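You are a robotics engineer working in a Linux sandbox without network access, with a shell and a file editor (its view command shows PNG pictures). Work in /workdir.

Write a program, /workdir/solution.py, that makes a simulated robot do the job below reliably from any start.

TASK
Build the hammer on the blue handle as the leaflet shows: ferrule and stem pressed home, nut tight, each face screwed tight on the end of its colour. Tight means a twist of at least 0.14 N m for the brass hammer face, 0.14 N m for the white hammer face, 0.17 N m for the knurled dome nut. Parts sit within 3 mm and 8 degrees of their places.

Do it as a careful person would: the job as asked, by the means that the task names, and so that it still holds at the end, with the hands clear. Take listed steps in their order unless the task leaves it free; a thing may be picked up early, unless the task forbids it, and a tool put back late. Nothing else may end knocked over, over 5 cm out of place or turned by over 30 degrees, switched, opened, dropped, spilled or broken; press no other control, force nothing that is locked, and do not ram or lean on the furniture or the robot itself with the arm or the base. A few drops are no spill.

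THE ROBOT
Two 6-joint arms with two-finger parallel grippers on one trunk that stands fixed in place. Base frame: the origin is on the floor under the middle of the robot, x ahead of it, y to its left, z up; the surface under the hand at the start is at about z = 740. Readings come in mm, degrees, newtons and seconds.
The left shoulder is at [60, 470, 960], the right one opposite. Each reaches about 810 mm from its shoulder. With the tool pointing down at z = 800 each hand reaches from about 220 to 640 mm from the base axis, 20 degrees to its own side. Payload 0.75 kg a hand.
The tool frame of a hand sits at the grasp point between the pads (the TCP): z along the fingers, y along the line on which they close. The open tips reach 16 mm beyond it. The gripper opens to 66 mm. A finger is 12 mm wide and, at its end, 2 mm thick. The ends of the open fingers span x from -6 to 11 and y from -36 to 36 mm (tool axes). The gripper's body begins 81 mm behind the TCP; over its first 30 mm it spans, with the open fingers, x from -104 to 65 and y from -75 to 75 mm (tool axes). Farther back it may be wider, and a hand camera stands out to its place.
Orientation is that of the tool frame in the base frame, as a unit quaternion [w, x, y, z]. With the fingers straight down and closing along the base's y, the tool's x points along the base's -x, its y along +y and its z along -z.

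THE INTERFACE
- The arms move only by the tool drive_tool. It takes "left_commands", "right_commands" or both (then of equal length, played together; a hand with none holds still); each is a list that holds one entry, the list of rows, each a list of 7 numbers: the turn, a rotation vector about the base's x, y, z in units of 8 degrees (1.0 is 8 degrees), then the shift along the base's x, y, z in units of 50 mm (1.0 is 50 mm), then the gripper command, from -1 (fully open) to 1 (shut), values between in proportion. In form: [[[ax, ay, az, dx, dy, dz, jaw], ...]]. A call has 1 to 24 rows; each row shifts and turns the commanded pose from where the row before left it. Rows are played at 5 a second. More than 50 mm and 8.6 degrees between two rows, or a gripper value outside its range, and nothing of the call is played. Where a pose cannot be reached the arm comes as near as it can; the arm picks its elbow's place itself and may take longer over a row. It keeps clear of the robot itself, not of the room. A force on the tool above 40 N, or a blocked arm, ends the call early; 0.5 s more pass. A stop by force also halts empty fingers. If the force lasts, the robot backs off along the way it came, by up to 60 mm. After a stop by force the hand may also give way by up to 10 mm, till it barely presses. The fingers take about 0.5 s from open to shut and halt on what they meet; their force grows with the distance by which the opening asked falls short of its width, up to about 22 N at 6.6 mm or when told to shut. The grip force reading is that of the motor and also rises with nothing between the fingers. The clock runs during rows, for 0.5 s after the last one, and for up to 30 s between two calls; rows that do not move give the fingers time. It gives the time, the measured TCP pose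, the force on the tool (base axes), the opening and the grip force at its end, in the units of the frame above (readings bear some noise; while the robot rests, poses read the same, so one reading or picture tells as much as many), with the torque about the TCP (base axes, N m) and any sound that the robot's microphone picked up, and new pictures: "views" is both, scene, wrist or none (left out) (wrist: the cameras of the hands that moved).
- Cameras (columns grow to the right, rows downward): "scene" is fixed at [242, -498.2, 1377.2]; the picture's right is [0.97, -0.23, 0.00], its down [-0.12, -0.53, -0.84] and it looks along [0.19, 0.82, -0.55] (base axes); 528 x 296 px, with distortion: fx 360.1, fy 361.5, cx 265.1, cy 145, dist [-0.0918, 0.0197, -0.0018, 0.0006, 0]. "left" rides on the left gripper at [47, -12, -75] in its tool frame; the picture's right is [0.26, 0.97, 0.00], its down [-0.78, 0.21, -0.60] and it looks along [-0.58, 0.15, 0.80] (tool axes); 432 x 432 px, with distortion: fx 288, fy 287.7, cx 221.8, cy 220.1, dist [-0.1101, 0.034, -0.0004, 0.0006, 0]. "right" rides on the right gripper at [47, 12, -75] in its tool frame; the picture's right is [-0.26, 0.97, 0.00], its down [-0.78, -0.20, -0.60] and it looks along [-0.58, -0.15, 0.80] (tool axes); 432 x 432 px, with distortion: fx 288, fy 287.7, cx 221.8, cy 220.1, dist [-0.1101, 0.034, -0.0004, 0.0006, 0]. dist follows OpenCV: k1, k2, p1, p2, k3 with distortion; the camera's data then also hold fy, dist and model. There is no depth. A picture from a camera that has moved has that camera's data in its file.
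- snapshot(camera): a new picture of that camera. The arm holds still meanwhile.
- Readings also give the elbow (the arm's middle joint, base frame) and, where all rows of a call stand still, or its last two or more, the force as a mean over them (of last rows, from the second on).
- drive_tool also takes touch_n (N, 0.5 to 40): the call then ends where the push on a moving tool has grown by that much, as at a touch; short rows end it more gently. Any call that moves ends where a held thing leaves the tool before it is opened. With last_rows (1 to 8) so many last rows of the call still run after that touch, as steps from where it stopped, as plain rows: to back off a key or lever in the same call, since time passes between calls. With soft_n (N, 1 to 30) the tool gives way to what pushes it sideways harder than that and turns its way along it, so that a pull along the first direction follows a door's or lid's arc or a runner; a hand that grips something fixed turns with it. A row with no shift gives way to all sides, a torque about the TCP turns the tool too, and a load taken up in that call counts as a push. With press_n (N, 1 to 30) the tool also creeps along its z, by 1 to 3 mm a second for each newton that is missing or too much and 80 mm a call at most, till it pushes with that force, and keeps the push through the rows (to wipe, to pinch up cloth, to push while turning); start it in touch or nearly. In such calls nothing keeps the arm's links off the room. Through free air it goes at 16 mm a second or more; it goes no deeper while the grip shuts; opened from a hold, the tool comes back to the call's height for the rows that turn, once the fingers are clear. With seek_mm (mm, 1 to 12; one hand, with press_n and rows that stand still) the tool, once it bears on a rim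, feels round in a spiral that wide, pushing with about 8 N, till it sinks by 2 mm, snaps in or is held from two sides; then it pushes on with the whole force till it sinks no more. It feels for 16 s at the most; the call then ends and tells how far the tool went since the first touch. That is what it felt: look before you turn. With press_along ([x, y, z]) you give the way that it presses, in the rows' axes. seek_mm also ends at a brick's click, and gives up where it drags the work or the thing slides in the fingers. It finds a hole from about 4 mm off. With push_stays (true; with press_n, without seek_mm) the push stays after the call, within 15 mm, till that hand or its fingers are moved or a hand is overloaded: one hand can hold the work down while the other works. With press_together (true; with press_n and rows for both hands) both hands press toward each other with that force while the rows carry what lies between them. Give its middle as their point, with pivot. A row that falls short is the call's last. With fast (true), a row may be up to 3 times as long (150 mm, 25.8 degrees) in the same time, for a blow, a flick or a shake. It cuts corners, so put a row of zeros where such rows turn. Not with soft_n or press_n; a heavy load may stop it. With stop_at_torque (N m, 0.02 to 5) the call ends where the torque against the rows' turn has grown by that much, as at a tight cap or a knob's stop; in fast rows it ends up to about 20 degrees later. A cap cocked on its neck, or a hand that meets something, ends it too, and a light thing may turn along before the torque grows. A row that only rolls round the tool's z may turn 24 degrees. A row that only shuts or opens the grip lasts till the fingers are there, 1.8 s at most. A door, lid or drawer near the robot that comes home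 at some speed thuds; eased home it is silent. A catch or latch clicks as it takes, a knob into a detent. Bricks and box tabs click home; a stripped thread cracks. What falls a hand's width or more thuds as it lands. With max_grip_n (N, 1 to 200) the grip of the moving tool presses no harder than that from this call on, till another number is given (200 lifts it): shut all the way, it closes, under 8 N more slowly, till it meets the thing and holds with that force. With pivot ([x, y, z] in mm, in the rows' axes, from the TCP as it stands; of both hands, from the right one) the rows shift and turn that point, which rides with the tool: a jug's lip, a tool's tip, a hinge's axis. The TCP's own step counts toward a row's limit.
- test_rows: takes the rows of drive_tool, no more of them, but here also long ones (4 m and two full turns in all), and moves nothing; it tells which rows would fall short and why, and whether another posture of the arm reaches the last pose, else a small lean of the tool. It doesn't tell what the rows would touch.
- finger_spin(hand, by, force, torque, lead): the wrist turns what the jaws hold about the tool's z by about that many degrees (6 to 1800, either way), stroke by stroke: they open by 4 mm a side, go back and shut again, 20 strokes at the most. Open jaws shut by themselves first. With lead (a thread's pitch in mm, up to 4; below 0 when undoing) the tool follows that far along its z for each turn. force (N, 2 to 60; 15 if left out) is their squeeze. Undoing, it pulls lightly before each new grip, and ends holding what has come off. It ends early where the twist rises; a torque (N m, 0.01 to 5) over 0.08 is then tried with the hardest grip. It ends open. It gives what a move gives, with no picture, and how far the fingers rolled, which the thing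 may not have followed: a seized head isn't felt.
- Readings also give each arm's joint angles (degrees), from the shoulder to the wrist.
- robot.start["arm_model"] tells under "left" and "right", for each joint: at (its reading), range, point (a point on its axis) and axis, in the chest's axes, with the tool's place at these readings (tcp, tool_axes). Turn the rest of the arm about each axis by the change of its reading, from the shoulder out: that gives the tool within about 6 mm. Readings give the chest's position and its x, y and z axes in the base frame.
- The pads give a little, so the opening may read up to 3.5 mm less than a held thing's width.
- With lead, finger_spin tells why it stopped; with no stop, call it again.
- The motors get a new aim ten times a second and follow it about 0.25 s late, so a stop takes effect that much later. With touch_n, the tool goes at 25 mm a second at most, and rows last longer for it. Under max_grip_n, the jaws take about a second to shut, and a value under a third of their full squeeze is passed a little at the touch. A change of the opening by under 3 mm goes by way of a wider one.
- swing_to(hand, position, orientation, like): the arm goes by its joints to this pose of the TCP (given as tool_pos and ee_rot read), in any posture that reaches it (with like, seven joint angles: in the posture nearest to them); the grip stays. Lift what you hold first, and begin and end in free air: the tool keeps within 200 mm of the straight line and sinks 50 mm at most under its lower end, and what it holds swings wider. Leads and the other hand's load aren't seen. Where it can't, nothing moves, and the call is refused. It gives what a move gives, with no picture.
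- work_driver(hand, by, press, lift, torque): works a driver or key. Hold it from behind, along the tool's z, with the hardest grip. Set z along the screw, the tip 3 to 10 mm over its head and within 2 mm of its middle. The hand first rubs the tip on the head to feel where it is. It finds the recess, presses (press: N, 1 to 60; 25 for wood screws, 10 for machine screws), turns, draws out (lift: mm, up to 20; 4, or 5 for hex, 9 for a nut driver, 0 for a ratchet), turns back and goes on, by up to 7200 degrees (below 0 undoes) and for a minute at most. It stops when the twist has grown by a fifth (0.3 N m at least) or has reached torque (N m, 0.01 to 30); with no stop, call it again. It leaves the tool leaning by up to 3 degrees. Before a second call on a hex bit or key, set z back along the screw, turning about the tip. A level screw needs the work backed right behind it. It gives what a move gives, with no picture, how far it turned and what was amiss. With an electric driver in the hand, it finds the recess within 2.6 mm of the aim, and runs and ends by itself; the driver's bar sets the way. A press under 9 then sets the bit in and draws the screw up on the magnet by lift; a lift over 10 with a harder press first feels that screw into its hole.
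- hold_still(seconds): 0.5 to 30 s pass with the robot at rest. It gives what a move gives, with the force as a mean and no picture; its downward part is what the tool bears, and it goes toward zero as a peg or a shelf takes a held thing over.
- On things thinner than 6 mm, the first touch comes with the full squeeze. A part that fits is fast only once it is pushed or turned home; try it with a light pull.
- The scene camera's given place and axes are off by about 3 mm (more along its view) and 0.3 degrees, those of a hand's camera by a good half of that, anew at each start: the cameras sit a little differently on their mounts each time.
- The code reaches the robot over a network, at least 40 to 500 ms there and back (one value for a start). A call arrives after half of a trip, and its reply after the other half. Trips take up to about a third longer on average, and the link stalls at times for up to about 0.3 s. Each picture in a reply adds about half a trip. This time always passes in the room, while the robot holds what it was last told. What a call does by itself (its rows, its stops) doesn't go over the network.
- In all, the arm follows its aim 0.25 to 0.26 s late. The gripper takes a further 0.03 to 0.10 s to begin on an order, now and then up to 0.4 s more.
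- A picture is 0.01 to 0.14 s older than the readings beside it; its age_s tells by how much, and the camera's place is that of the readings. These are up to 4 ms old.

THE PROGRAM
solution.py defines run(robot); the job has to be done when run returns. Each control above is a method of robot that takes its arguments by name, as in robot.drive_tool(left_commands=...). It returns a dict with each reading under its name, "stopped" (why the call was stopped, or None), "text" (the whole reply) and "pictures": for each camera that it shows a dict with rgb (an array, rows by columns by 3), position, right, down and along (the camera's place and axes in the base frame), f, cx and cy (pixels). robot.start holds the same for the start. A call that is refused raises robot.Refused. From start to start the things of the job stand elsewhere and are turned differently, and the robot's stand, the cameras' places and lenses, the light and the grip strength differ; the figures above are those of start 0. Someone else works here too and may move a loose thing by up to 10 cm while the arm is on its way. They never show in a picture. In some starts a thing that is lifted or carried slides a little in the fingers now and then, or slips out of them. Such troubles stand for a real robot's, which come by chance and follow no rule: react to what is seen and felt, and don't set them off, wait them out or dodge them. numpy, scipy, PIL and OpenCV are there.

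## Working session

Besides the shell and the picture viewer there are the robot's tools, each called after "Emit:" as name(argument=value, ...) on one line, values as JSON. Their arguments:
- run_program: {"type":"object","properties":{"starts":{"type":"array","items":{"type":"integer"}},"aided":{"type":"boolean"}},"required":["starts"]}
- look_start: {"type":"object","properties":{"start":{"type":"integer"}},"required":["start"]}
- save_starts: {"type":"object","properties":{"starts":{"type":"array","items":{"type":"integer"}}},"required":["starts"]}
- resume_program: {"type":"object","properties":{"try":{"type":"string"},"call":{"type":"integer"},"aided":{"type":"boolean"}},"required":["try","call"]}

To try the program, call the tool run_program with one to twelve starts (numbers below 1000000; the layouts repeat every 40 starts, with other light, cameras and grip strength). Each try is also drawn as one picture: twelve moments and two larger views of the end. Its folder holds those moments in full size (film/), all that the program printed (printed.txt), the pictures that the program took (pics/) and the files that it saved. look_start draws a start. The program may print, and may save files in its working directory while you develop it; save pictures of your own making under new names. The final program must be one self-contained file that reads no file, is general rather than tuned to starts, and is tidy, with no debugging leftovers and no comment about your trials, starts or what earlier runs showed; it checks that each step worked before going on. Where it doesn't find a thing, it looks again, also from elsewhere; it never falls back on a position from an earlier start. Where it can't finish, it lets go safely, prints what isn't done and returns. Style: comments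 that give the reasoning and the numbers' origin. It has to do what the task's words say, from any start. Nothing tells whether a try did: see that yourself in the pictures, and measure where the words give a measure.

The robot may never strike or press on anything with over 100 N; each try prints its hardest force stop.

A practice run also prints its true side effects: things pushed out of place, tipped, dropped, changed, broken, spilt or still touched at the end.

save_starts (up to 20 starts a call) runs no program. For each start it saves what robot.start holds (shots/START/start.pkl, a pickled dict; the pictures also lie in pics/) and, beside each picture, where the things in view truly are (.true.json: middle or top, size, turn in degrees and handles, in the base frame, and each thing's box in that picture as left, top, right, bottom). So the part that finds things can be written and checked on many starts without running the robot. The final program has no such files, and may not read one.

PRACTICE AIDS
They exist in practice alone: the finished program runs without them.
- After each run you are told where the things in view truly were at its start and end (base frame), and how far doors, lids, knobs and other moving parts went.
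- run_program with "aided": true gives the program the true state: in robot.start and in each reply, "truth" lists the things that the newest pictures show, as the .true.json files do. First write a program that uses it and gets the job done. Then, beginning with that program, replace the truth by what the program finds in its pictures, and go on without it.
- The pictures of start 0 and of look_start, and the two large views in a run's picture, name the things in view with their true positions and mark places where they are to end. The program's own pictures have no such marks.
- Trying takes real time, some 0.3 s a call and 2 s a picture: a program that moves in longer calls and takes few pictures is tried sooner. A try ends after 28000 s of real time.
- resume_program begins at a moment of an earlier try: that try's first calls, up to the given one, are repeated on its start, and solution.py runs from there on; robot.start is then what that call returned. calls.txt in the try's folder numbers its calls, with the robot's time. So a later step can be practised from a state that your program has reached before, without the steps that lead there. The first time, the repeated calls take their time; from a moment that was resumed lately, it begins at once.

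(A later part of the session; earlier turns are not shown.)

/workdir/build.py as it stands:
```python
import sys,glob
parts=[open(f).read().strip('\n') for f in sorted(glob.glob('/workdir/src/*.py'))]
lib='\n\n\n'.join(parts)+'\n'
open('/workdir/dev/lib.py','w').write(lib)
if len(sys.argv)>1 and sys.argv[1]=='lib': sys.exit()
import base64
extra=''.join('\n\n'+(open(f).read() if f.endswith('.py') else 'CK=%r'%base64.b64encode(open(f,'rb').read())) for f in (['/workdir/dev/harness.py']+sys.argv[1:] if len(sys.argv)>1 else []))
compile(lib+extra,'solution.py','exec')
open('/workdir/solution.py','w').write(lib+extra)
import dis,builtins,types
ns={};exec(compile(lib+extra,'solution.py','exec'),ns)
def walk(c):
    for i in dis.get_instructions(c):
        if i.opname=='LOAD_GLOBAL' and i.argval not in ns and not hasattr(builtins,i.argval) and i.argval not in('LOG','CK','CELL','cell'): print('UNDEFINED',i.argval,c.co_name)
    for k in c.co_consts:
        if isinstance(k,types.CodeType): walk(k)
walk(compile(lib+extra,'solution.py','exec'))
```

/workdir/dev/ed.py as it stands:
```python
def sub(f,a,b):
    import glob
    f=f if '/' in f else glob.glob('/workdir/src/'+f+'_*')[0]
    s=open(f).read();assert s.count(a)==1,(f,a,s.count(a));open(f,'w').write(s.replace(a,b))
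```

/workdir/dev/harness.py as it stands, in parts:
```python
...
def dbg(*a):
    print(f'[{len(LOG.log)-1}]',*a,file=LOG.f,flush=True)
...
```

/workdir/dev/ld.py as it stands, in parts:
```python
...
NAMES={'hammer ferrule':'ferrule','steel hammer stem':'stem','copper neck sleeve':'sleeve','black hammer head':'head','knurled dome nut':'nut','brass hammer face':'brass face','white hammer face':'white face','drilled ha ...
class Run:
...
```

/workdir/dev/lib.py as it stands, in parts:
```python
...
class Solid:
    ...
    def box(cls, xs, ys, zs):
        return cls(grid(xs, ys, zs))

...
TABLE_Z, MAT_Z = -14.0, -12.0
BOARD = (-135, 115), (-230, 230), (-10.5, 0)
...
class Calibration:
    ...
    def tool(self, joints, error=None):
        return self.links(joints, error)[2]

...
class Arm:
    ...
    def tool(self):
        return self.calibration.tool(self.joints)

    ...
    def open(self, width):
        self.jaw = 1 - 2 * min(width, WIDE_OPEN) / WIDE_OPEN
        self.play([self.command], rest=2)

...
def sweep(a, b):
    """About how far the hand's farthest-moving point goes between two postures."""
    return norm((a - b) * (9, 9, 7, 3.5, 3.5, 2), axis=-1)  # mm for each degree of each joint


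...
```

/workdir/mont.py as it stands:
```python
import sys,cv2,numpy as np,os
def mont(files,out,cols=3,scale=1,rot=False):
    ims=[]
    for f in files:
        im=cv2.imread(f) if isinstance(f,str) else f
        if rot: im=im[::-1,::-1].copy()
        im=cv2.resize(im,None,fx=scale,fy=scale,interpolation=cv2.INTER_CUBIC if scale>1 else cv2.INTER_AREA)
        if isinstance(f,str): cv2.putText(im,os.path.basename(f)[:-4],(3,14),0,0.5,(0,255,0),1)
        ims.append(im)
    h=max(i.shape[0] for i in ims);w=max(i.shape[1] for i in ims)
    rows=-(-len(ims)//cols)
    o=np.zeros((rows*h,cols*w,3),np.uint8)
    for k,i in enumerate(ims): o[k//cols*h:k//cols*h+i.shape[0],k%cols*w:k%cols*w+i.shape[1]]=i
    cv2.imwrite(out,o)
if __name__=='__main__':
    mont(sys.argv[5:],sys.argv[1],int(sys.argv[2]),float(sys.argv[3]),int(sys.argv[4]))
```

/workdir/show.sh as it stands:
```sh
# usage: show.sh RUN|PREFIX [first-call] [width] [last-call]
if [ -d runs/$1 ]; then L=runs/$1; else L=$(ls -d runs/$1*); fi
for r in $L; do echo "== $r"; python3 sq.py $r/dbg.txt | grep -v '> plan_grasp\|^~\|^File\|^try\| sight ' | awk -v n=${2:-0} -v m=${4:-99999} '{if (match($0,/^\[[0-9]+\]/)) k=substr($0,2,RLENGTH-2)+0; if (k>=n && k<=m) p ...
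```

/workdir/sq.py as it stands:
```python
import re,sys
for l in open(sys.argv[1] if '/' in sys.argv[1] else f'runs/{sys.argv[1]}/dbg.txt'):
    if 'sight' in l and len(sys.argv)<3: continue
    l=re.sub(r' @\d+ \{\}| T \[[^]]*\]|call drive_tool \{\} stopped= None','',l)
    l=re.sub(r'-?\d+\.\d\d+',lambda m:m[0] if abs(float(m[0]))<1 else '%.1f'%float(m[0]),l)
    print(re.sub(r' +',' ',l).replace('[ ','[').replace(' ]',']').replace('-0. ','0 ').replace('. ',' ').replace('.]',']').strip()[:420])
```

```bash
cd /workdir && cat > dev/tq.py <<'E'
import sys,re,glob
for f in sorted(glob.glob(f'/workdir/runs/{sys.argv[1]}*/dbg.txt')):
    out=[];on=False
    for l in open(f):
        m=re.match(r'((?:-?\d+ )+)\[',l)
        if m and on: out.append(str(max(map(int,m.group(1).split()))))
        if '> tighten' in l: on=True;out.append('|')
    print(f.split('/')[-2],' '.join(out))
E
python3 dev/tq.py 05[2-4]
```

```text
052_start11 | 35 45 43 | 19 17 45 43 | 19 19 53 42
052_start17 
052_start2 | 43 52 56 | 16 19 57 49 | 21 22 51 64
052_start23 | 41 44 | 16 17 40 38 | 14 15 55 50
052_start34 | 38 40 49 | 22 23 43 39 | 18 20 47 46
052_start35 
052_start36 | 39 46 46 | 22 20 40 45 | 16 16 18 38 46
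052_start39 | 39 44 40 | 23 21 25 46 42 | 18 17 38 42
052_start8 | 30 35 32 41 33 31 | 18 17 40 37 | 17 17 40 43
053_start17 | 32 47 39 39
053_start20 | 39 40 34 35 33 | 17 14 41 40 | 15 17 42 48
053_start26 | 34 33 36 36 14
053_start31 | 33 29 29 30 27
053_start32 | 41 46 45 | 18 16 33 53 39 | 18 15 51 60
053_start33 | 44 46 | 22 19 57 44 | 18 20 65 54
053_start35 | 47 48 | 20 18 35 50 | 20 24 45 59
053_start4 | 42 50 44 | 19 18 42 51 | 18 17 48 56
053_start9 | 42 45 51 | 19 17 44 51 | 19 25 60 52
054_start0 | 39 44 34 38 38 | 19 19 21 40 43 | 18 21 42 45
054_start12 | 29 33 36 30 33 32 28 28 33 31 35 35 33 | 21 20 39 35 34 36 36 | 15 14 42 42
054_start14 | 38 39 42 | 24 21 47 51 | 17 18 38 54
054_start26 | 39 42 34 38 33 | 20 22 48 51 | 17 19 42 45
054_start30 | 37 42 48 34 41 | 23 19 40 43 | 20 17 44 42
054_start5 
054_start57 | 36 35 35 43 35 | 19 19 39 38 | 17 17 41 43
054_start6 | 37 43 47 40 | 20 24 46 45 | 17 20 41 45
054_start71 | 33 29 31 33 27 32 28 34 33 30 | 18 20 42 43 | 14 15 38 46
```

```bash
cd /workdir && cat > dev/t17.py <<'E'
import sys,re,os;sys.path.insert(0,'/workdir/dev')
from ld import *
for name in sys.argv[1:]:
    r=Run(name);L=open(f'/workdir/runs/{name}/dbg.txt').read()
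    a=int(re.findall(r'\[(\d+)\] > first_turn',L.split('> run_down')[0])[-1]);b=int(re.findall(r'\[(\d+)\] > tighten',L)[0]);c=int(re.findall(r'\[(\d+)\] DONE nut',L)[0])
    out=[]
    for n in [*range(a-12,c+1),len(r.log)-4,len(r.log)-3,len(r.log)-2]:
        t={NAMES.get(t['name']):t for t in r.log[n][2].get('truth') or []}
        if n in(a,b,c): out.append('|')
        if 'nut' in t and 'stem' in t: out.append('%d'%((t['stem']['yaw']-t['nut']['yaw'])%360))
    print(name,' '.join(out))
E
python3 dev/t17.py 054_start12 054_start71 052_start8 054_start14 054_start6 053_start4 052_start2 053_start35 053_start33; bash show.sh 054_start12 1 260 | sed -n '/> tighten/,/DONE nut/p' | grep "^[0-9-]" | cut -d'[' -f1 | head -14; python3 - <<'E'
import sys;sys.path.insert(0,'/workdir/dev')
from ld import *
r=Run('054_start12')
print([t for t in r.log[-3][2].get('truth') or r.log[-2][2].get('truth') or r.log[-4][2].get('truth') if 'nut' in t['name']])
E
```

```text
054_start12 275 273 273 273 274 274 274 274 274 274 274 276 | 276 326 327 327 327 327 327 327 327 327 327 327 327 294 294 294 294 294 294 256 256 256 256 256 256 256 256 256 209 209 209 209 209 209 209 209 209 209 209 173 173 173 173 173 173 173 173 132 132 132 132 132 132 132 132 132 89 89 89 89 89 89 89 89 89 158 158 158 158 158 158 158 158 158 158 158 229 230 230 230 230 230 230 230 229 287 287 287 287 287 287 287 287 287 287 287 287 287 287 287 287 287 287 287 287 287 287 | 287 287 287 287 287 287 287 287 287 287 287 287 287 287 289 290 289 290 290 290 293 296 299 300 300 300 300 300 300 300 300 300 300 300 300 300 300 303 304 304 304 305 305 310 309 310 310 310 310 310 310 310 310 310 310 310 312 316 319 323 324 324 324 324 324 324 324 324 324 324 324 324 324 324 324 324 324 324 324 325 324 324 324 324 324 324 324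 324 324 324 324 324 324 324 324 324 324 324 324 324 324 325 324 324 324 324 324 325 325 324 324 324 324 324 324 324 324 324 324 324 324 324 324 325 325 325 324 324 325 325 325 325 325 325 325 325 325 325 325 325 325 325 325 325 325 325 325 324 324 324 324 325 325 325 325 324 324 324 324 324 324 324 324 324 324 324 324 324 324 325 325 325 325 325 324 324 325 325 325 325 325 325 325 325 325 324 324 324 325 325 325 325 325 325 325 325 325 325 325 325 325 325 325 325 325 325 325 325 325 325 325 325 325 325 325 325 325 325 325 325 325 325 325 325 325 325 325 325 325 325 325 325 325 325 325 325 325 326 325 325 325 325 325 325 325 326 325 325 325 325 325 325 325 325 325 325 325 325 325 326 326 326 325 325 325 326 326 326 326 326 326 325 326 326 326 326 326 326 326 326 326 326 326 326 326 326 326 326 327 327 326 326 326 326 326 326 326 326 326 326 326 326 326 | 326 326 326 326
054_start71 318 318 318 318 319 319 320 320 319 319 320 320 | 320 340 340 340 340 340 340 340 340 340 340 340 340 340 67 68 68 68 68 68 68 68 68 68 68 68 157 157 157 157 157 157 157 157 157 157 157 157 157 246 246 246 246 246 246 246 246 246 246 246 335 335 335 335 335 335 335 335 335 66 66 66 66 66 66 66 66 66 66 155 154 154 155 155 155 155 155 155 155 155 244 244 245 245 245 245 245 245 245 245 245 335 335 335 335 335 335 335 65 65 65 65 65 65 65 65 65 65 65 65 153 153 153 153 153 153 153 153 153 153 154 243 243 243 243 243 243 243 243 243 243 243 244 334 334 334 334 334 334 334 334 334 335 63 64 64 63 63 63 63 63 63 63 63 64 153 153 153 153 153 153 153 153 153 153 153 153 243 243 243 243 243 243 243 243 243 333 334 334 334 334 334 334 334 333 333 62 62 62 62 63 63 63 63 63 63 152 152 152 152 152 152 152 152 152 152 152 152 152 152 152 241 241 241 241 241 241 241 241 242 313 313 313 313 313 313 313 313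 313 313 20 20 20 20 20 20 20 20 20 20 20 82 82 82 82 82 82 82 82 82 82 144 144 144 144 144 144 144 144 144 144 144 144 204 205 204 204 204 204 204 204 204 204 204 204 204 268 268 268 268 268 268 268 268 268 322 322 322 322 322 322 322 322 322 322 322 322 322 322 322 322 322 322 322 322 322 322 322 | 322 322 322 322 322 322 322 322 322 322 322 322 322 323 324 326 330 333 336 340 343 345 348 350 350 350 350 350 350 350 350 350 350 350 350 350 350 350 350 351 353 354 354 353 354 354 354 354 354 354 354 354 354 354 354 354 355 354 354 354 354 355 356 355 355 355 356 356 356 356 356 356 356 356 356 355 356 357 357 357 356 356 356 357 357 357 357 357 357 357 357 357 357 357 358 358 357 357 357 357 358 358 358 358 358 358 358 358 358 358 358 358 357 358 358 358 358 358 359 358 358 358 358 358 358 359 358 358 358 359 359 359 359 358 358 359 359 359 359 359 359 358 358 358 359 359 359 359 359 359 359 359 359 359 359 359 359 359 359 359 359 359 0 359 359 359 0 0 359 359 359 359 0 0 0 0 0 0 0 0 0 359 0 0 0 0 0 0 0 0 0 0 0 0 0 0 0 0 0 | 0 0 0 0
052_start8 292 292 292 292 292 292 291 291 291 291 291 291 | 291 236 237 237 236 236 236 236 236 236 236 197 197 197 197 197 197 158 158 158 158 158 158 158 158 158 110 110 110 110 110 110 110 110 110 73 73 73 73 73 73 73 73 74 74 74 34 34 34 34 34 34 34 34 34 34 34 34 103 103 103 103 103 103 103 103 103 103 172 172 172 172 172 172 172 172 172 172 172 172 242 242 242 242 242 242 242 242 242 242 242 242 306 306 306 306 306 306 306 306 306 306 306 306 306 306 306 306 306 306 306 306 306 306 306 306 306 306 306 306 306 306 306 | 306 306 306 306 306 306 306 306 306 306 306 306 306 306 306 310 313 316 320 323 324 324 324 324 324 324 324 324 324 324 324 324 324 324 324 324 324 325 327 330 331 331 331 331 332 332 331 331 331 331 331 331 331 331 331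 331 331 331 332 332 332 332 332 332 332 332 332 332 332 332 332 332 333 336 339 344 343 344 344 344 344 344 344 344 344 344 344 344 344 344 344 344 344 344 344 344 344 344 344 345 345 345 345 345 345 345 345 345 345 345 345 345 345 345 345 345 345 345 344 345 345 345 345 346 346 346 345 345 346 346 346 346 346 346 346 | 346 345 345 345
054_start14 104 104 104 104 104 104 104 104 104 104 104 104 | 104 139 139 139 139 139 139 139 139 139 139 139 139 139 139 139 139 221 221 221 221 221 221 308 308 308 308 308 38 38 38 38 38 38 38 127 127 127 127 127 127 127 127 217 217 217 217 217 217 217 217 217 217 217 217 307 307 307 307 307 307 307 307 308 37 37 37 37 37 37 37 37 37 37 37 37 38 128 128 128 128 128 128 128 218 218 218 218 218 218 218 218 218 218 218 308 308 308 308 308 308 308 308 308 308 308 307 36 36 36 36 36 36 36 126 126 126 126 126 126 126 126 126 126 217 217 217 217 217 217 217 217 217 217 307 307 307 307 307 307 307 307 307 307 307 36 36 36 36 36 36 36 36 36 126 126 126 126 126 126 126 127 217 216 216 216 216 216 217 306 305 305 305 305 305 305 305 305 305 305 305 306 35 35 35 35 35 36 36 36 36 36 36 36 36 107 107 107 107 107 107 107 107 107 107 107 108 108 108 176 176 176 175 175 175 175 175 175 175 240 240 240 240 240 240 240 240 240 309 309 309 309 309 309 309 309 309 309 309 309 309 309 22 22 22 22 22 22 22 22 22 22 22 86 86 86 86 86 86 86 86 86 86 86 86 86 123 123 123 123 123 123 123 123 123 123 123 123 123 123 123 123 123 123 123 123 123 123 123 123 123 123 123 123 123 123 123 123 123 123 123 123 123 123 123 123 123 123 123 | 123 123 123 123 123 123 123 123 123 123 123 123 123 123 123 126 130 134 136 139 143 146 149 149 149 149 149 149 149 149 149 149 149 149 152 154 156 157 157 157 157 157 157 157 157 157 157 157 157 157 157 157 157 157 157 157 159 161 161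 161 161 161 161 161 161 161 | 161 161 161 161
054_start6 103 103 103 103 103 103 103 105 105 105 103 103 | 103 58 58 58 58 58 58 58 58 58 58 58 58 15 15 15 15 15 15 15 15 336 336 336 336 336 336 336 303 303 303 303 303 303 303 303 303 303 263 263 263 263 263 263 263 263 263 263 217 217 217 217 217 217 217 217 217 217 287 287 287 287 287 287 287 287 287 356 356 356 356 356 356 356 356 356 356 65 65 65 65 65 65 65 65 65 116 116 116 116 116 116 116 116 116 116 116 116 116 116 116 116 116 116 116 116 116 116 116 116 | 116 116 116 116 116 116 116 116 116 116 116 116 116 119 124 126 130 134 138 142 145 147 147 147 147 147 147 147 147 147 147 147 147 147 147 148 151 155 159 161 160 161 161 161 161 161 161 161 161 161 160 160 160 163 163 163 163 163 163 163 163 163 163 164 164 165 165 164 164 164 164 164 164 164 164 164 164 164 164 | 164 164 164 164
053_start4 115 115 115 115 115 118 118 118 116 116 116 115 | 115 57 57 57 57 57 57 57 57 57 57 57 57 57 57 22 22 22 22 22 22 22 22 22 22 22 341 341 341 341 341 341 341 341 341 299 299 299 299 299 299 299 299 299 261 260 260 260 260 260 260 260 260 260 220 219 219 219 219 219 219 219 219 219 219 219 289 289 289 289 289 289 289 289 289 289 290 358 358 357 357 357 357 357 357 358 67 68 68 68 68 68 68 68 68 68 132 131 131 131 131 131 131 131 131 131 131 140 139 139 139 139 139 139 139 139 139 139 139 139 139 139 139 139 139 139 139 139 139 139 | 139 139 139 139 139 139 139 139 139 139 139 139 139 139 143 145 149 153 157 160 163 166 166 166 166 166 166 166 166 166 166 166 166 166 169 173 173 173 173 173 173 173 173 173 173 173 173 172 172 173 173 173 173 173 173 172 172 172 172 172 172 172 172 | 172 172 172 172
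052_start2 6 6 6 6 6 6 7 7 7 4 5 4 | 4 83 84 84 84 84 84 84 84 83 41 41 41 41 41 41 42 2 2 2 2 2 2 2 2 2 2 323 323 323 323 323 323 323 278 278 278 278 278 278 278 278 278 278 240 240 240 240 240 240 240 240 240 240 200 200 200 200 200 200 200 200 200 200 270 270 270 270 270 270 270 270 270 270 339 339 339 339 339 339 339 339 339 339 339 339 23 23 23 23 23 23 23 23 23 23 23 23 23 23 23 23 23 23 23 23 23 23 | 23 23 23 23 23 23 23 23 23 23 23 23 23 27 30 34 38 42 45 50 52 57 57 57 57 57 57 57 57 57 57 57 57 57 57 57 59 60 60 60 60 60 60 60 60 60 60 60 60 59 59 60 63 66 67 68 67 67 67 67 67 67 67 | 67 68 68 68
053_start35 59 59 59 59 59 59 58 58 58 58 58 59 | 59 88 88 88 88 88 88 88 88 88 88 88 88 88 88 182 182 182 182 182 273 273 273 273 273 273 3 4 4 4 4 4 4 4 4 4 94 94 94 94 94 94 94 183 183 183 183 183 183 183 183 183 183 184 273 273 273 273 273 273 273 273 273 273 273 273 273 273 273 273 274 4 4 4 4 5 94 94 94 94 94 94 184 184 184 184 184 184 184 184 184 184 184 184 184 184 184 184 184 272 272 272 272 272 272 274 2 2 2 2 2 2 2 2 2 2 2 2 93 93 93 93 93 183 183 183 183 183 183 183 183 183 183 183 184 273 273 273 273 273 273 273 273 273 273 3 3 3 3 3 3 3 3 3 3 4 91 91 91 91 91 92 92 92 92 181 181 181 182 182 182 182 182 182 182 271 271 271 271 271 271 271 271 271 271 271 271 0 1 1 1 1 1 1 1 90 90 90 90 90 90 90 90 90 90 90 160 161 161 161 161 161 161 161 161 161 228 228 228 229 229 229 229 229 229 291 291 291 290 290 290 291 352 352 352 352 352 352 352 352 352 56 56 56 56 56 56 56 56 80 80 80 80 80 80 80 80 80 80 80 80 80 80 80 80 80 80 80 80 80 80 80 80 80 80 | 80 80 80 80 80 80 80 80 80 80 80 80 80 79 80 83 86 88 91 94 97 99 102 105 108 111 111 111 111 111 111 111 111 111 111 111 111 111 111 111 112 112 113 113 113 113 113 113 113 113 | 113 113 113 113
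053_start33 356 356 356 356 356 355 355 355 355 354 354 354 | 354 24 24 24 24 24 24 24 24 24 24 24 24 24 24 24 118 118 118 118 118 118 119 212 212 212 212 212 212 212 212 212 302 302 302 302 302 302 302 302 33 33 33 33 33 123 123 123 123 123 123 123 212 212 212 212 212 302 302 302 302 302 32 32 32 32 32 32 32 32 32 31 31 31 31 121 121 121 121 121 122 212 212 212 212 212 212 301 301 301 301 302 31 31 31 31 31 31 31 31 31 31 31 32 121 121 121 121 121 121 121 121 121 122 212 212 211 211 211 211 211 211 211 211 301 301 301 301 301 301 301 301 301 29 30 30 30 30 30 30 30 30 30 120 120 120 120 120 120 120 120 120 210 210 210 210 210 210 210 210 300 299 299 299 299 299 299 299 299 299 299 28 29 29 29 29 29 29 29 29 29 29 118 118 118 118 118 118 118 119 191 191 191 191 191 191 191 191 191 191 260 260 260 260 260 260 260 260 260 260 323 324 324 324 324 324 324 324 324 324 323 323 11 11 11 11 11 11 11 11 11 11 11 26 25 25 25 25 25 25 25 25 25 25 25 25 30 30 30 30 30 30 30 30 30 30 31 31 31 31 31 31 31 31 31 31 31 36 36 36 36 36 36 36 36 36 36 36 36 41 40 40 40 40 40 40 41 41 41 41 41 41 40 41 41 41 41 41 41 41 41 41 41 41 41 41 41 41 41 41 41 41 41 41 41 41 41 41 41 41 41 41 41 41 41 41 41 41 41 41 41 41 41 41 41 41 41 41 41 41 41 41 40 46 46 46 46 46 46 46 46 46 47 47 47 47 47 47 47 47 47 47 46 48 49 49 49 49 49 49 49 49 49 48 48 49 48 48 48 48 48 48 48 48 48 46 51 50 50 50 50 50 50 50 51 50 50 50 50 50 50 50 50 50 50 50 50 50 50 50 50 50 50 50 50 50 50 50 50 50 50 50 50 50 50 50 50 50 | 50 49 49 49 50 50 50 50 50 50 50 50 50 50 50 50 50 50 50 51 50 50 50 51 51 50 50 50 50 50 50 50 50 50 50 50 50 50 50 50 50 51 51 51 51 52 53 53 53 53 53 53 53 53 | 53 52 52 52
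[{'name': 'knurled dome nut', 'centre': [434.0, 56.0, 980.0], 'size': [24.0, 24.0, 18.0], 'yaw': -26.0, 'tilt': 0, 'foot_top_z': [971.0, 989.0]}]
```

```bash
cd /workdir && python3 - <<'E'
import sys;sys.path.insert(0,'dev')
from ed import sub
sub('e','''        off_bench = (self.calibration.tool(stops)[:, 0, 3] < BOARD[0][0]) & bool(self.held)  # no place to carry a part
        lengths = sweep(stops[:, None], stops) + 40 + 300 * (off_bench[:, None] | off_bench)
''','''        # A part that falls can roll a good 100 mm, so it is carried well inside the table's edge where possible.
        exposed = np.interp(self.calibration.tool(stops)[:, 0, 3] - TABLE_EDGE, (0, 130), (2, 0)) * bool(self.held)
        lengths = (sweep(stops[:, None], stops) + 40) * (1 + exposed[:, None] + exposed)
''')
sub('b','''TABLE_Z, MAT_Z = -14.0, -12.0''','''TABLE_EDGE, TABLE_Z, MAT_Z = -177.0, -14.0, -12.0''')
sub('b','Solid.box((-177, 500)','Solid.box((TABLE_EDGE, 500)')
sub('b','Solid.box((-177, 200)','Solid.box((TABLE_EDGE, 200)')
E
python3 build.py dev/x17.py
```

```text
(no output)
```

Emit:
run_program(starts=[13,37,38,41,50,55,65,68,69], aided=true)

```text
start 13: the program ran to its end; ended at 1214 s after 732 calls; force stops 0; side effects: none; picture: runs/055_start13/film.png
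truly, at the start (base frame, mm): copper neck sleeve middle [499.0, 224.0, 771.0], turned 168.0 degrees; black hammer head middle [477.0, -30.0, 775.0], turned 108.0 degrees; hammer ferrule middle [354.0, 102.0, 760.0], turned -64.0 degrees; steel hammer stem middle [411.0, 300.0, 806.0], turned 119.0 degrees; knurled dome nut middle [317.0, 33.0, 763.0], turned -126.0 degrees; brass hammer face middle [443.0, 213.0, 763.0], turned 145.0 degrees; white hammer face middle [348.0, -59.0, 763.0], turned 50.0 degrees; drilled hammer handle middle [435.0, 105.0, 833.0], turned -90.0 degrees; orange tin lid middle [350.0, -198.0, 747.0], turned -90.0 degrees; orange tin lid middle [440.0, -198.0, 747.0], turned -90.0 degrees; steel holding block middle [435.0, 105.0, 772.0], turned -90.0 degrees; hammer parts board middle [425.0, 105.0, 761.0], turned -90.0 degrees; small wax tin middle [350.0, -285.0, 758.0], turned -90.0 degrees; yellow duster middle [393.0, 537.0, 761.0], its own corners [[438.0, 429.0, 741.0], [432.0, 508.0, 741.0], [341.0, 626.0, 743.0], [391.0, 446.0, 750.0]], 19% lying open; small wax tin middle [440.0, -285.0, 758.0], turned -90.0 degrees; pink cloth middle [636.0, 484.0, 764.0], its own corners [[641.0, 591.0, 741.0], [630.0, 497.0, 741.0], [574.0, 446.0, 782.0], [620.0, 550.0, 751.0]], 23% lying open
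truly, at the end (base frame, mm): copper neck sleeve middle [434.0, 104.0, 928.0], turned 179.0 degrees; black hammer head middle [434.0, 104.0, 958.0], turned 96.0 degrees; hammer ferrule middle [434.0, 104.0, 901.0], turned -71.0 degrees; steel hammer stem middle [434.0, 104.0, 929.0], turned -169.0 degrees; knurled dome nut middle [434.0, 104.0, 980.0], turned -138.0 degrees; brass hammer face middle [434.0, 71.0, 958.0], turned 180.0 degrees; white hammer face middle [434.0, 137.0, 958.0], turned -4.0 degrees; polish bottle middle [440.0, -365.0, 783.0], turned -90.0 degrees; polish bottle middle [350.0, -365.0, 783.0], turned -90.0 degrees; small wax tin middle [440.0, -285.0, 758.0], turned -90.0 degrees; brown polish stand middle [540.0, -306.0, 755.0], turned -90.0 degrees; small wax tin middle [350.0, -285.0, 758.0], turned -90.0 degrees; drilled hammer handle middle [434.0, 104.0, 833.0], turned -89.0 degrees; yellow duster middle [393.0, 537.0, 761.0], its own corners [[438.0, 429.0, 741.0], [432.0, 508.0, 741.0], [341.0, 626.0, 743.0], [391.0, 446.0, 750.0]], 19% lying open; orange tin lid middle [440.0, -198.0, 747.0], turned -90.0 degrees; orange tin lid middle [350.0, -198.0, 747.0], turned -90.0 degrees
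The hammer is built.
calls 733 real 1783 cpu 190 rss 427

start 37: the program ran to its end; ended at 1194 s after 799 calls; force stops 0; side effects: none; picture: runs/055_start37/film.png
truly, at the start (base frame, mm): copper neck sleeve middle [407.0, -118.0, 771.0], turned -12.0 degrees; black hammer head middle [477.0, -30.0, 775.0], turned 107.0 degrees; hammer ferrule middle [307.0, 6.0, 760.0], turned -69.0 degrees; steel hammer stem middle [478.0, 319.0, 806.0], turned 113.0 degrees; knurled dome nut middle [347.0, 157.0, 763.0], turned -10.0 degrees; brass hammer face middle [391.0, 251.0, 763.0], turned -37.0 degrees; white hammer face middle [312.0, 57.0, 763.0], turned 55.0 degrees; drilled hammer handle middle [435.0, 105.0, 833.0], turned -90.0 degrees; steel holding block middle [435.0, 105.0, 772.0], turned -90.0 degrees; hammer parts board middle [425.0, 105.0, 761.0], turned -90.0 degrees; orange tin lid middle [350.0, -198.0, 747.0], turned -90.0 degrees; hammer leaflet middle [679.0, 112.0, 875.0], turned -90.0 degrees; small wax tin middle [350.0, -285.0, 758.0], turned -90.0 degrees; orange tin lid middle [440.0, -198.0, 747.0], turned -90.0 degrees; yellow duster middle [393.0, 537.0, 761.0], its own corners [[438.0, 429.0, 741.0], [432.0, 508.0, 741.0], [341.0, 626.0, 743.0], [391.0, 446.0, 750.0]], 19% lying open; small wax tin middle [440.0, -285.0, 758.0], turned -90.0 degrees
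truly, at the end (base frame, mm): copper neck sleeve middle [435.0, 105.0, 928.0], turned 74.0 degrees; black hammer head middle [434.0, 105.0, 958.0], turned 93.0 degrees; hammer ferrule middle [435.0, 106.0, 901.0], turned -45.0 degrees; steel hammer stem middle [435.0, 105.0, 929.0], turned 1.0 degrees; knurled dome nut middle [435.0, 105.0, 980.0], turned -170.0 degrees; brass hammer face middle [434.0, 72.0, 958.0], turned 179.0 degrees; white hammer face middle [435.0, 138.0, 958.0], turned -1.0 degrees; polish bottle middle [440.0, -365.0, 783.0], turned -90.0 degrees; polish bottle middle [350.0, -365.0, 783.0], turned -90.0 degrees; small wax tin middle [440.0, -285.0, 758.0], turned -90.0 degrees; brown polish stand middle [540.0, -306.0, 755.0], turned -90.0 degrees; small wax tin middle [350.0, -285.0, 758.0], turned -90.0 degrees; drilled hammer handle middle [435.0, 106.0, 833.0], turned -89.0 degrees; yellow duster middle [393.0, 537.0, 761.0], its own corners [[438.0, 429.0, 741.0], [432.0, 508.0, 741.0], [341.0, 626.0, 743.0], [391.0, 446.0, 750.0]], 19% lying open; orange tin lid middle [440.0, -198.0, 747.0], turned -90.0 degrees; pink cloth middle [636.0, 484.0, 764.0], its own corners [[641.0, 591.0, 741.0], [630.0, 497.0, 741.0], [574.0, 446.0, 782.0], [620.0, 550.0, 751.0]], 23% lying open
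The hammer is built.
calls 800 real 1676 cpu 106 rss 376

start 38: the program ran to its end; ended at 1380 s after 723 calls; force stops 0; side effects: none; picture: runs/055_start38/film.png
truly, at the start (base frame, mm): copper neck sleeve middle [394.0, 300.0, 759.0], turned -64.0 degrees; black hammer head middle [427.0, -80.0, 775.0], turned 111.0 degrees; hammer ferrule middle [303.0, 94.0, 760.0], turned 145.0 degrees; steel hammer stem middle [465.0, 115.0, 806.0], turned -19.0 degrees; knurled dome nut middle [427.0, -209.0, 749.0], turned 13.0 degrees; brass hammer face middle [380.0, -112.0, 763.0], turned -50.0 degrees; white hammer face middle [299.0, -215.0, 749.0], turned -34.0 degrees; drilled hammer handle middle [385.0, 55.0, 833.0], turned -90.0 degrees; orange tin lid middle [274.0, -252.0, 747.0], turned -61.0 degrees; orange tin lid middle [390.0, -248.0, 747.0], turned -90.0 degrees; steel holding block middle [385.0, 55.0, 772.0], turned -90.0 degrees; small wax tin middle [300.0, -335.0, 758.0], turned -90.0 degrees; hammer parts board middle [375.0, 55.0, 761.0], turned -90.0 degrees; small wax tin middle [390.0, -335.0, 758.0], turned -90.0 degrees; polish bottle middle [300.0, -415.0, 783.0], turned -90.0 degrees; polish bottle middle [390.0, -415.0, 783.0], turned -90.0 degrees
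truly, at the end (base frame, mm): copper neck sleeve middle [384.0, 54.0, 928.0], turned -171.0 degrees; black hammer head middle [385.0, 54.0, 958.0], turned 92.0 degrees; hammer ferrule middle [384.0, 54.0, 901.0], turned -170.0 degrees; steel hammer stem middle [384.0, 54.0, 929.0], turned -26.0 degrees; knurled dome nut middle [384.0, 54.0, 980.0], turned 104.0 degrees; brass hammer face middle [384.0, 20.0, 958.0], turned -1.0 degrees; white hammer face middle [385.0, 87.0, 958.0], turned 180.0 degrees; polish bottle middle [390.0, -415.0, 783.0], turned -90.0 degrees; brown polish stand middle [490.0, -356.0, 755.0], turned -90.0 degrees; small wax tin middle [390.0, -335.0, 758.0], turned -90.0 degrees; polish bottle middle [300.0, -415.0, 783.0], turned -90.0 degrees; pink cloth middle [586.0, 434.0, 764.0], its own corners [[591.0, 541.0, 741.0], [580.0, 447.0, 741.0], [524.0, 396.0, 782.0], [570.0, 500.0, 751.0]], 23% lying open; orange tin lid middle [390.0, -248.0, 747.0], turned -90.0 degrees; small wax tin middle [300.0, -335.0, 758.0], turned -90.0 degrees; yellow duster middle [343.0, 487.0, 761.0], its own corners [[388.0, 379.0, 741.0], [382.0, 458.0, 741.0], [291.0, 576.0, 743.0], [341.0, 396.0, 750.0]], 19% lying open; orange tin lid middle [274.0, -252.0, 747.0], turned -61.0 degrees
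Trouble: the ferrule does not go on
The hammer is built.
calls 724 real 1946 cpu 180 rss 430

start 41: the program ran to its end; ended at 1399 s after 861 calls; force stops 0; side effects: none; picture: runs/055_start41/film.png
truly, at the start (base frame, mm): copper neck sleeve middle [433.0, 133.0, 771.0], turned -164.0 degrees; black hammer head middle [527.0, -80.0, 775.0], turned 101.0 degrees; hammer ferrule middle [539.0, 293.0, 755.0], turned 21.0 degrees; steel hammer stem middle [378.0, 33.0, 806.0], turned 134.0 degrees; knurled dome nut middle [480.0, -188.0, 751.0], turned 31.0 degrees; brass hammer face middle [401.0, -143.0, 763.0], turned -129.0 degrees; white hammer face middle [363.0, -29.0, 763.0], turned 24.0 degrees; drilled hammer handle middle [485.0, 55.0, 833.0], turned -90.0 degrees; orange tin lid middle [400.0, -248.0, 747.0], turned -90.0 degrees; steel holding block middle [485.0, 55.0, 772.0], turned -90.0 degrees; small wax tin middle [400.0, -335.0, 758.0], turned -90.0 degrees; hammer parts board middle [475.0, 55.0, 761.0], turned -90.0 degrees; orange tin lid middle [490.0, -248.0, 747.0], turned -90.0 degrees; small wax tin middle [490.0, -335.0, 758.0], turned -90.0 degrees; polish bottle middle [400.0, -415.0, 783.0], turned -90.0 degrees
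truly, at the end (base frame, mm): copper neck sleeve middle [482.0, 55.0, 928.0], turned -118.0 degrees; black hammer head middle [482.0, 55.0, 958.0], turned 91.0 degrees; hammer ferrule middle [482.0, 55.0, 901.0], turned -94.0 degrees; steel hammer stem middle [482.0, 55.0, 929.0], turned 159.0 degrees; knurled dome nut middle [482.0, 55.0, 980.0], turned 18.0 degrees; brass hammer face middle [482.0, 21.0, 958.0], turned 0.0 degrees; white hammer face middle [482.0, 88.0, 958.0], turned 180.0 degrees; polish bottle middle [490.0, -415.0, 783.0], turned -90.0 degrees; small wax tin middle [490.0, -335.0, 758.0], turned -90.0 degrees; yellow duster middle [443.0, 487.0, 761.0], its own corners [[488.0, 379.0, 741.0], [482.0, 458.0, 741.0], [391.0, 576.0, 743.0], [441.0, 396.0, 750.0]], 19% lying open; orange tin lid middle [490.0, -248.0, 747.0], turned -90.0 degrees; orange tin lid middle [400.0, -248.0, 747.0], turned -90.0 degrees; brown polish stand middle [590.0, -356.0, 755.0], turned -90.0 degrees; pink cloth middle [686.0, 434.0, 764.0], its own corners [[691.0, 541.0, 741.0], [680.0, 447.0, 741.0], [624.0, 396.0, 782.0], [670.0, 500.0, 751.0]], 23% lying open; drilled hammer handle middle [482.0, 55.0, 833.0], turned -105.0 degrees
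The hammer is built.
calls 862 real 1948 cpu 120 rss 392

start 50: the program ran to its end; ended at 1311 s after 852 calls; force stops 0; side effects: none; picture: runs/055_start50/film.png
truly, at the start (base frame, mm): copper neck sleeve middle [524.0, 283.0, 771.0], turned -104.0 degrees; black hammer head middle [477.0, 20.0, 775.0], turned 111.0 degrees; hammer ferrule middle [313.0, 245.0, 760.0], turned -117.0 degrees; steel hammer stem middle [508.0, 182.0, 806.0], turned 15.0 degrees; knurled dome nut middle [392.0, -20.0, 763.0], turned 148.0 degrees; brass hammer face middle [414.0, 29.0, 763.0], turned 141.0 degrees; white hammer face middle [385.0, -102.0, 755.0], turned -177.0 degrees; orange tin lid middle [350.0, -148.0, 747.0], turned -90.0 degrees; drilled hammer handle middle [435.0, 155.0, 833.0], turned -90.0 degrees; orange tin lid middle [440.0, -148.0, 747.0], turned -90.0 degrees; small wax tin middle [350.0, -235.0, 758.0], turned -90.0 degrees; steel holding block middle [435.0, 155.0, 772.0], turned -90.0 degrees; small wax tin middle [440.0, -235.0, 758.0], turned -90.0 degrees; polish bottle middle [350.0, -315.0, 783.0], turned -90.0 degrees; hammer parts board middle [425.0, 155.0, 761.0], turned -90.0 degrees; polish bottle middle [440.0, -315.0, 783.0], turned -90.0 degrees
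truly, at the end (base frame, mm): copper neck sleeve middle [434.0, 156.0, 928.0], turned -136.0 degrees; black hammer head middle [434.0, 155.0, 958.0], turned 95.0 degrees; hammer ferrule middle [434.0, 155.0, 901.0], turned -123.0 degrees; steel hammer stem middle [434.0, 155.0, 929.0], turned -8.0 degrees; knurled dome nut middle [434.0, 155.0, 980.0], turned 99.0 degrees; brass hammer face middle [434.0, 122.0, 958.0], turned 180.0 degrees; white hammer face middle [435.0, 189.0, 958.0], turned 180.0 degrees; polish bottle middle [440.0, -315.0, 783.0], turned -90.0 degrees; polish bottle middle [350.0, -315.0, 783.0], turned -90.0 degrees; drilled hammer handle middle [434.0, 155.0, 833.0], turned -95.0 degrees; small wax tin middle [440.0, -235.0, 758.0], turned -90.0 degrees; brown polish stand middle [540.0, -256.0, 755.0], turned -90.0 degrees; small wax tin middle [350.0, -235.0, 758.0], turned -90.0 degrees; steel holding block middle [434.0, 155.0, 772.0], turned -90.0 degrees; hammer parts board middle [425.0, 155.0, 761.0], turned -90.0 degrees; yellow duster middle [393.0, 587.0, 761.0], its own corners [[438.0, 479.0, 741.0], [432.0, 558.0, 741.0], [341.0, 676.0, 743.0], [391.0, 496.0, 750.0]], 19% lying open
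The hammer is built.
calls 853 real 1971 cpu 143 rss 398

start 55: the program ran to its end; ended at 1652 s after 949 calls; force stops 0; side effects: none; picture: runs/055_start55/film.png
truly, at the start (base frame, mm): copper neck sleeve middle [356.0, -131.0, 771.0], turned -81.0 degrees; black hammer head middle [527.0, -80.0, 775.0], turned 105.0 degrees; hammer ferrule middle [453.0, 249.0, 760.0], turned -77.0 degrees; steel hammer stem middle [488.0, 138.0, 806.0], turned -17.0 degrees; knurled dome nut middle [407.0, 172.0, 763.0], turned -125.0 degrees; brass hammer face middle [505.0, -212.0, 754.0], turned -27.0 degrees; white hammer face middle [512.0, -153.0, 763.0], turned 1.0 degrees; drilled hammer handle middle [485.0, 55.0, 833.0], turned -90.0 degrees; steel holding block middle [485.0, 55.0, 772.0], turned -90.0 degrees; orange tin lid middle [400.0, -248.0, 747.0], turned -90.0 degrees; hammer parts board middle [475.0, 55.0, 761.0], turned -90.0 degrees; orange tin lid middle [474.0, -251.0, 747.0], turned -95.0 degrees; small wax tin middle [400.0, -335.0, 758.0], turned -90.0 degrees; small wax tin middle [490.0, -335.0, 758.0], turned -90.0 degrees; polish bottle middle [400.0, -415.0, 783.0], turned -90.0 degrees; polish bottle middle [490.0, -415.0, 783.0], turned -90.0 degrees
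truly, at the end (base frame, mm): copper neck sleeve middle [485.0, 55.0, 928.0], turned -72.0 degrees; black hammer head middle [485.0, 55.0, 958.0], turned 88.0 degrees; hammer ferrule middle [485.0, 55.0, 901.0], turned -26.0 degrees; steel hammer stem middle [485.0, 55.0, 929.0], turned -28.0 degrees; knurled dome nut middle [485.0, 55.0, 980.0], turned -104.0 degrees; brass hammer face middle [485.0, 22.0, 958.0], turned 180.0 degrees; white hammer face middle [485.0, 89.0, 958.0], turned 180.0 degrees; polish bottle middle [490.0, -415.0, 783.0], turned -90.0 degrees; polish bottle middle [400.0, -415.0, 783.0], turned -90.0 degrees; small wax tin middle [490.0, -335.0, 758.0], turned -90.0 degrees; small wax tin middle [400.0, -335.0, 758.0], turned -90.0 degrees; yellow duster middle [443.0, 487.0, 761.0], its own corners [[488.0, 379.0, 741.0], [482.0, 458.0, 741.0], [391.0, 576.0, 743.0], [441.0, 396.0, 750.0]], 19% lying open; orange tin lid middle [474.0, -251.0, 747.0], turned -95.0 degrees; orange tin lid middle [400.0, -248.0, 747.0], turned -90.0 degrees; brown polish stand middle [590.0, -356.0, 755.0], turned -90.0 degrees; pink cloth middle [686.0, 434.0, 764.0], its own corners [[691.0, 541.0, 741.0], [680.0, 447.0, 741.0], [624.0, 396.0, 782.0], [670.0, 500.0, 751.0]], 23% lying open
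Trouble: stopped in row 9 (right hand): the held thing left the tool; the commanded pose is now the measured one
The hammer is built.
calls 950 real 2124 cpu 161 rss 347

start 65: the program ran to its end; ended at 1339 s after 693 calls; force stops 0; side effects: hammer handle tipped; picture: runs/055_start65/film.png
truly, at the start (base frame, mm): copper neck sleeve middle [441.0, -162.0, 771.0], turned 3.0 degrees; black hammer head middle [527.0, -80.0, 775.0], turned 101.0 degrees; hammer ferrule middle [483.0, 320.0, 746.0], turned 14.0 degrees; steel hammer stem middle [401.0, 43.0, 806.0], turned -4.0 degrees; knurled dome nut middle [313.0, 124.0, 749.0], turned -101.0 degrees; brass hammer face middle [382.0, -70.0, 763.0], turned -112.0 degrees; white hammer face middle [354.0, -19.0, 763.0], turned -84.0 degrees; drilled hammer handle middle [485.0, 55.0, 833.0], turned -90.0 degrees; steel holding block middle [485.0, 55.0, 772.0], turned -90.0 degrees; orange tin lid middle [400.0, -248.0, 747.0], turned -90.0 degrees; hammer parts board middle [475.0, 55.0, 761.0], turned -90.0 degrees; orange tin lid middle [490.0, -248.0, 747.0], turned -90.0 degrees; small wax tin middle [400.0, -335.0, 758.0], turned -90.0 degrees; yellow duster middle [443.0, 487.0, 761.0], its own corners [[488.0, 379.0, 741.0], [482.0, 458.0, 741.0], [391.0, 576.0, 743.0], [441.0, 396.0, 750.0]], 19% lying open; small wax tin middle [490.0, -335.0, 758.0], turned -90.0 degrees; polish bottle middle [400.0, -415.0, 783.0], turned -90.0 degrees
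truly, at the end (base frame, mm): copper neck sleeve middle [441.0, -162.0, 771.0], turned 3.0 degrees; black hammer head middle [528.0, -80.0, 775.0], turned 97.0 degrees; hammer ferrule middle [452.0, 195.0, 760.0], turned -16.0 degrees; steel hammer stem middle [318.0, 30.0, 751.0], turned 149.0 degrees; knurled dome nut middle [313.0, 124.0, 749.0], turned -101.0 degrees; brass hammer face middle [382.0, -70.0, 763.0], turned -112.0 degrees; white hammer face middle [354.0, -19.0, 763.0], turned -84.0 degrees; polish bottle middle [490.0, -415.0, 783.0], turned -90.0 degrees; polish bottle middle [400.0, -415.0, 783.0], turned -90.0 degrees; small wax tin middle [490.0, -335.0, 758.0], turned -90.0 degrees; small wax tin middle [400.0, -335.0, 758.0], turned -90.0 degrees; yellow duster middle [443.0, 487.0, 761.0], its own corners [[488.0, 379.0, 741.0], [482.0, 458.0, 741.0], [391.0, 576.0, 743.0], [441.0, 396.0, 750.0]], 19% lying open; orange tin lid middle [490.0, -248.0, 747.0], turned -90.0 degrees; brown polish stand middle [590.0, -356.0, 755.0], turned -90.0 degrees; orange tin lid middle [400.0, -248.0, 747.0], turned -90.0 degrees; pink cloth middle [686.0, 434.0, 764.0], its own corners [[691.0, 541.0, 741.0], [680.0, 447.0, 741.0], [624.0, 396.0, 782.0], [670.0, 500.0, 751.0]], 23% lying open
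Trouble: the ferrule does not snap, so it is turned over
Trouble: the ferrule does not snap, so it is turned over
Trouble: the ferrule does not snap, so it is turned over
Trouble: the ferrule does not snap, so it is turned over
Trouble: the ferrule does not snap, so it is turned over
Trouble: the ferrule does not snap, so it is turned over
Trouble: the ferrule does not snap, so it is turned over
Trouble: the ferrule does not snap, so it is turned over
Trouble: the ferrule does not snap, so it is turned over
Trouble: the ferrule does not snap, so it is turned over
Trouble: the ferrule does not snap, so it is turned over
Trouble: the ferrule does not snap, so it is turned over
Not done: ferrule, stem, sleeve, head, nut, brass face, white face.
calls 694 real 1316 cpu 153 rss 355

start 68: the program ran to its end; ended at 1349 s after 782 calls; force stops 0; side effects: none; picture: runs/055_start68/film.png
truly, at the start (base frame, mm): copper neck sleeve middle [472.0, 228.0, 771.0], turned -105.0 degrees; black hammer head middle [527.0, -30.0, 775.0], turned 109.0 degrees; hammer ferrule middle [316.0, 154.0, 746.0], turned 44.0 degrees; steel hammer stem middle [451.0, 383.0, 792.0], turned 94.0 degrees; knurled dome nut middle [337.0, -93.0, 756.0], turned 74.0 degrees; brass hammer face middle [507.0, -93.0, 763.0], turned 113.0 degrees; white hammer face middle [409.0, -174.0, 749.0], turned 33.0 degrees; orange tin lid middle [387.0, -208.0, 747.0], turned -87.0 degrees; drilled hammer handle middle [485.0, 105.0, 833.0], turned -90.0 degrees; small wax tin middle [400.0, -285.0, 758.0], turned -90.0 degrees; orange tin lid middle [490.0, -198.0, 747.0], turned -90.0 degrees; steel holding block middle [485.0, 105.0, 772.0], turned -90.0 degrees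; polish bottle middle [400.0, -365.0, 783.0], turned -90.0 degrees; small wax tin middle [490.0, -285.0, 758.0], turned -90.0 degrees; hammer parts board middle [475.0, 105.0, 761.0], turned -90.0 degrees; polish bottle middle [490.0, -365.0, 783.0], turned -90.0 degrees
truly, at the end (base frame, mm): copper neck sleeve middle [484.0, 105.0, 928.0], turned 28.0 degrees; black hammer head middle [484.0, 104.0, 958.0], turned 97.0 degrees; hammer ferrule middle [484.0, 105.0, 901.0], turned 157.0 degrees; steel hammer stem middle [484.0, 105.0, 929.0], turned 179.0 degrees; knurled dome nut middle [484.0, 105.0, 980.0], turned 104.0 degrees; brass hammer face middle [484.0, 71.0, 958.0], turned 0.0 degrees; white hammer face middle [484.0, 138.0, 958.0], turned 0.0 degrees; polish bottle middle [490.0, -365.0, 783.0], turned -90.0 degrees; polish bottle middle [400.0, -365.0, 783.0], turned -90.0 degrees; small wax tin middle [490.0, -285.0, 758.0], turned -90.0 degrees; small wax tin middle [400.0, -285.0, 758.0], turned -90.0 degrees; brown polish stand middle [590.0, -306.0, 755.0], turned -90.0 degrees; drilled hammer handle middle [484.0, 105.0, 833.0], turned -86.0 degrees; yellow duster middle [443.0, 537.0, 761.0], its own corners [[488.0, 429.0, 741.0], [482.0, 508.0, 741.0], [391.0, 626.0, 743.0], [441.0, 446.0, 750.0]], 19% lying open; orange tin lid middle [387.0, -208.0, 747.0], turned -87.0 degrees; orange tin lid middle [490.0, -198.0, 747.0], turned -90.0 degrees
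Trouble: the ferrule does not snap, so it is turned over
The hammer is built.
calls 783 real 1800 cpu 112 rss 385

start 69: the program ran to its end; ended at 1767 s after 867 calls; force stops 0; side effects: none; picture: runs/055_start69/film.png
truly, at the start (base frame, mm): copper neck sleeve middle [561.0, -14.0, 759.0], turned 171.0 degrees; black hammer head middle [477.0, -30.0, 775.0], turned 110.0 degrees; hammer ferrule middle [416.0, 356.0, 748.0], turned -178.0 degrees; steel hammer stem middle [495.0, 212.0, 806.0], turned 32.0 degrees; knurled dome nut middle [374.0, -74.0, 763.0], turned -122.0 degrees; brass hammer face middle [418.0, -180.0, 756.0], turned 70.0 degrees; white hammer face middle [315.0, 153.0, 763.0], turned 52.0 degrees; drilled hammer handle middle [435.0, 105.0, 833.0], turned -90.0 degrees; steel holding block middle [435.0, 105.0, 772.0], turned -90.0 degrees; orange tin lid middle [350.0, -198.0, 747.0], turned -90.0 degrees; hammer parts board middle [425.0, 105.0, 761.0], turned -90.0 degrees; orange tin lid middle [447.0, -203.0, 747.0], turned -92.0 degrees; small wax tin middle [350.0, -285.0, 758.0], turned -90.0 degrees; small wax tin middle [440.0, -285.0, 758.0], turned -90.0 degrees; polish bottle middle [350.0, -365.0, 783.0], turned -90.0 degrees; polish bottle middle [440.0, -365.0, 783.0], turned -90.0 degrees
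truly, at the end (base frame, mm): copper neck sleeve middle [433.0, 104.0, 928.0], turned -175.0 degrees; black hammer head middle [434.0, 104.0, 958.0], turned 97.0 degrees; hammer ferrule middle [433.0, 104.0, 901.0], turned 97.0 degrees; steel hammer stem middle [433.0, 104.0, 929.0], turned 27.0 degrees; knurled dome nut middle [433.0, 104.0, 980.0], turned -169.0 degrees; brass hammer face middle [434.0, 70.0, 958.0], turned 0.0 degrees; white hammer face middle [434.0, 137.0, 958.0], turned 0.0 degrees; polish bottle middle [440.0, -365.0, 783.0], turned -90.0 degrees; polish bottle middle [350.0, -365.0, 783.0], turned -90.0 degrees; brown polish stand middle [540.0, -306.0, 755.0], turned -90.0 degrees; small wax tin middle [350.0, -285.0, 758.0], turned -90.0 degrees; drilled hammer handle middle [433.0, 104.0, 833.0], turned -89.0 degrees; yellow duster middle [392.0, 537.0, 761.0], its own corners [[438.0, 429.0, 741.0], [432.0, 508.0, 741.0], [341.0, 626.0, 743.0], [391.0, 446.0, 750.0]], 19% lying open; orange tin lid middle [447.0, -203.0, 747.0], turned -92.0 degrees; pink cloth middle [636.0, 484.0, 764.0], its own corners [[641.0, 591.0, 741.0], [630.0, 498.0, 741.0], [573.0, 446.0, 782.0], [619.0, 551.0, 751.0]], 23% lying open; orange tin lid middle [350.0, -198.0, 747.0], turned -90.0 degrees
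Trouble: the right hand stopped 10 mm short of the sleeve
Trouble: the right hand stopped 10 mm short of the sleeve
Trouble: the right hand stopped 9 mm short of the sleeve
The hammer is built.
calls 868 real 2281 cpu 209 rss 358
```

```bash
cd /workdir && bash show.sh 055_start65 40 170 125 | grep -v "match\|seen\|plan_grasp\|checkpoint"
```

```text
== runs/055_start65
[41] > take left ferrule t 127
[51] inhand left at [3.4 0.2 12.8] pitch 9.5 w 26.3 110 0.82 centre [-5.9 267.9 37.2] tilt 0.7 TRUTH ferrule [-6 267 37] tilt 179 yaw 14.0
[51] > bring left t 140
[53] inhand left at [3.5 0.14 12.5] pitch 9.5 w 26.3 110 0.87 centre [-2.6 1.6 180.8] tilt 0.6 TRUTH ferrule [-3 2 180] tilt 179 yaw -61.0
[54] hammer l 201 0.5 [-0.23 1.1 1.0] [5.8 1.7 203.5] TRUTH head [42 -135 21] t
[62] > pass_ledge left t 156
[76] > press_home left t 184
[80] TROUBLE the ferrule does not snap, so it is turned over @ slide_on lower
[83] > hand_over left t 195
[85] inhand left at [1.3 0.38 15.5] pitch 159.7 w 25.7 98 0.65 centre [-33.0 -3.7 200.2] tilt 58.5 TRUTH ferrule [-33 -2 198] tilt 60 yaw -36.0
[87] heard: thud
[88] > take right ferrule t 206
[102] inhand right at [3.2 -0.23 12.8] pitch 0.4 w 25.7 109 0.85 centre [-32.4 0.38 198.6] tilt 60.3 TRUTH ferrule [-32 0 198] tilt 60 yaw -36.0
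[102] > put_down right t 228
[104] inhand right at [3.2 -0.25 12.9] pitch 0.5 w 25.7 109 0.77 centre [-54.3 -86.1 47.9] tilt 0.7 TRUTH ferrule [-54 -85 48] tilt 1 yaw -134.0
[108] > locate ferrule t 242
[112] > locate ferrule t 254
```

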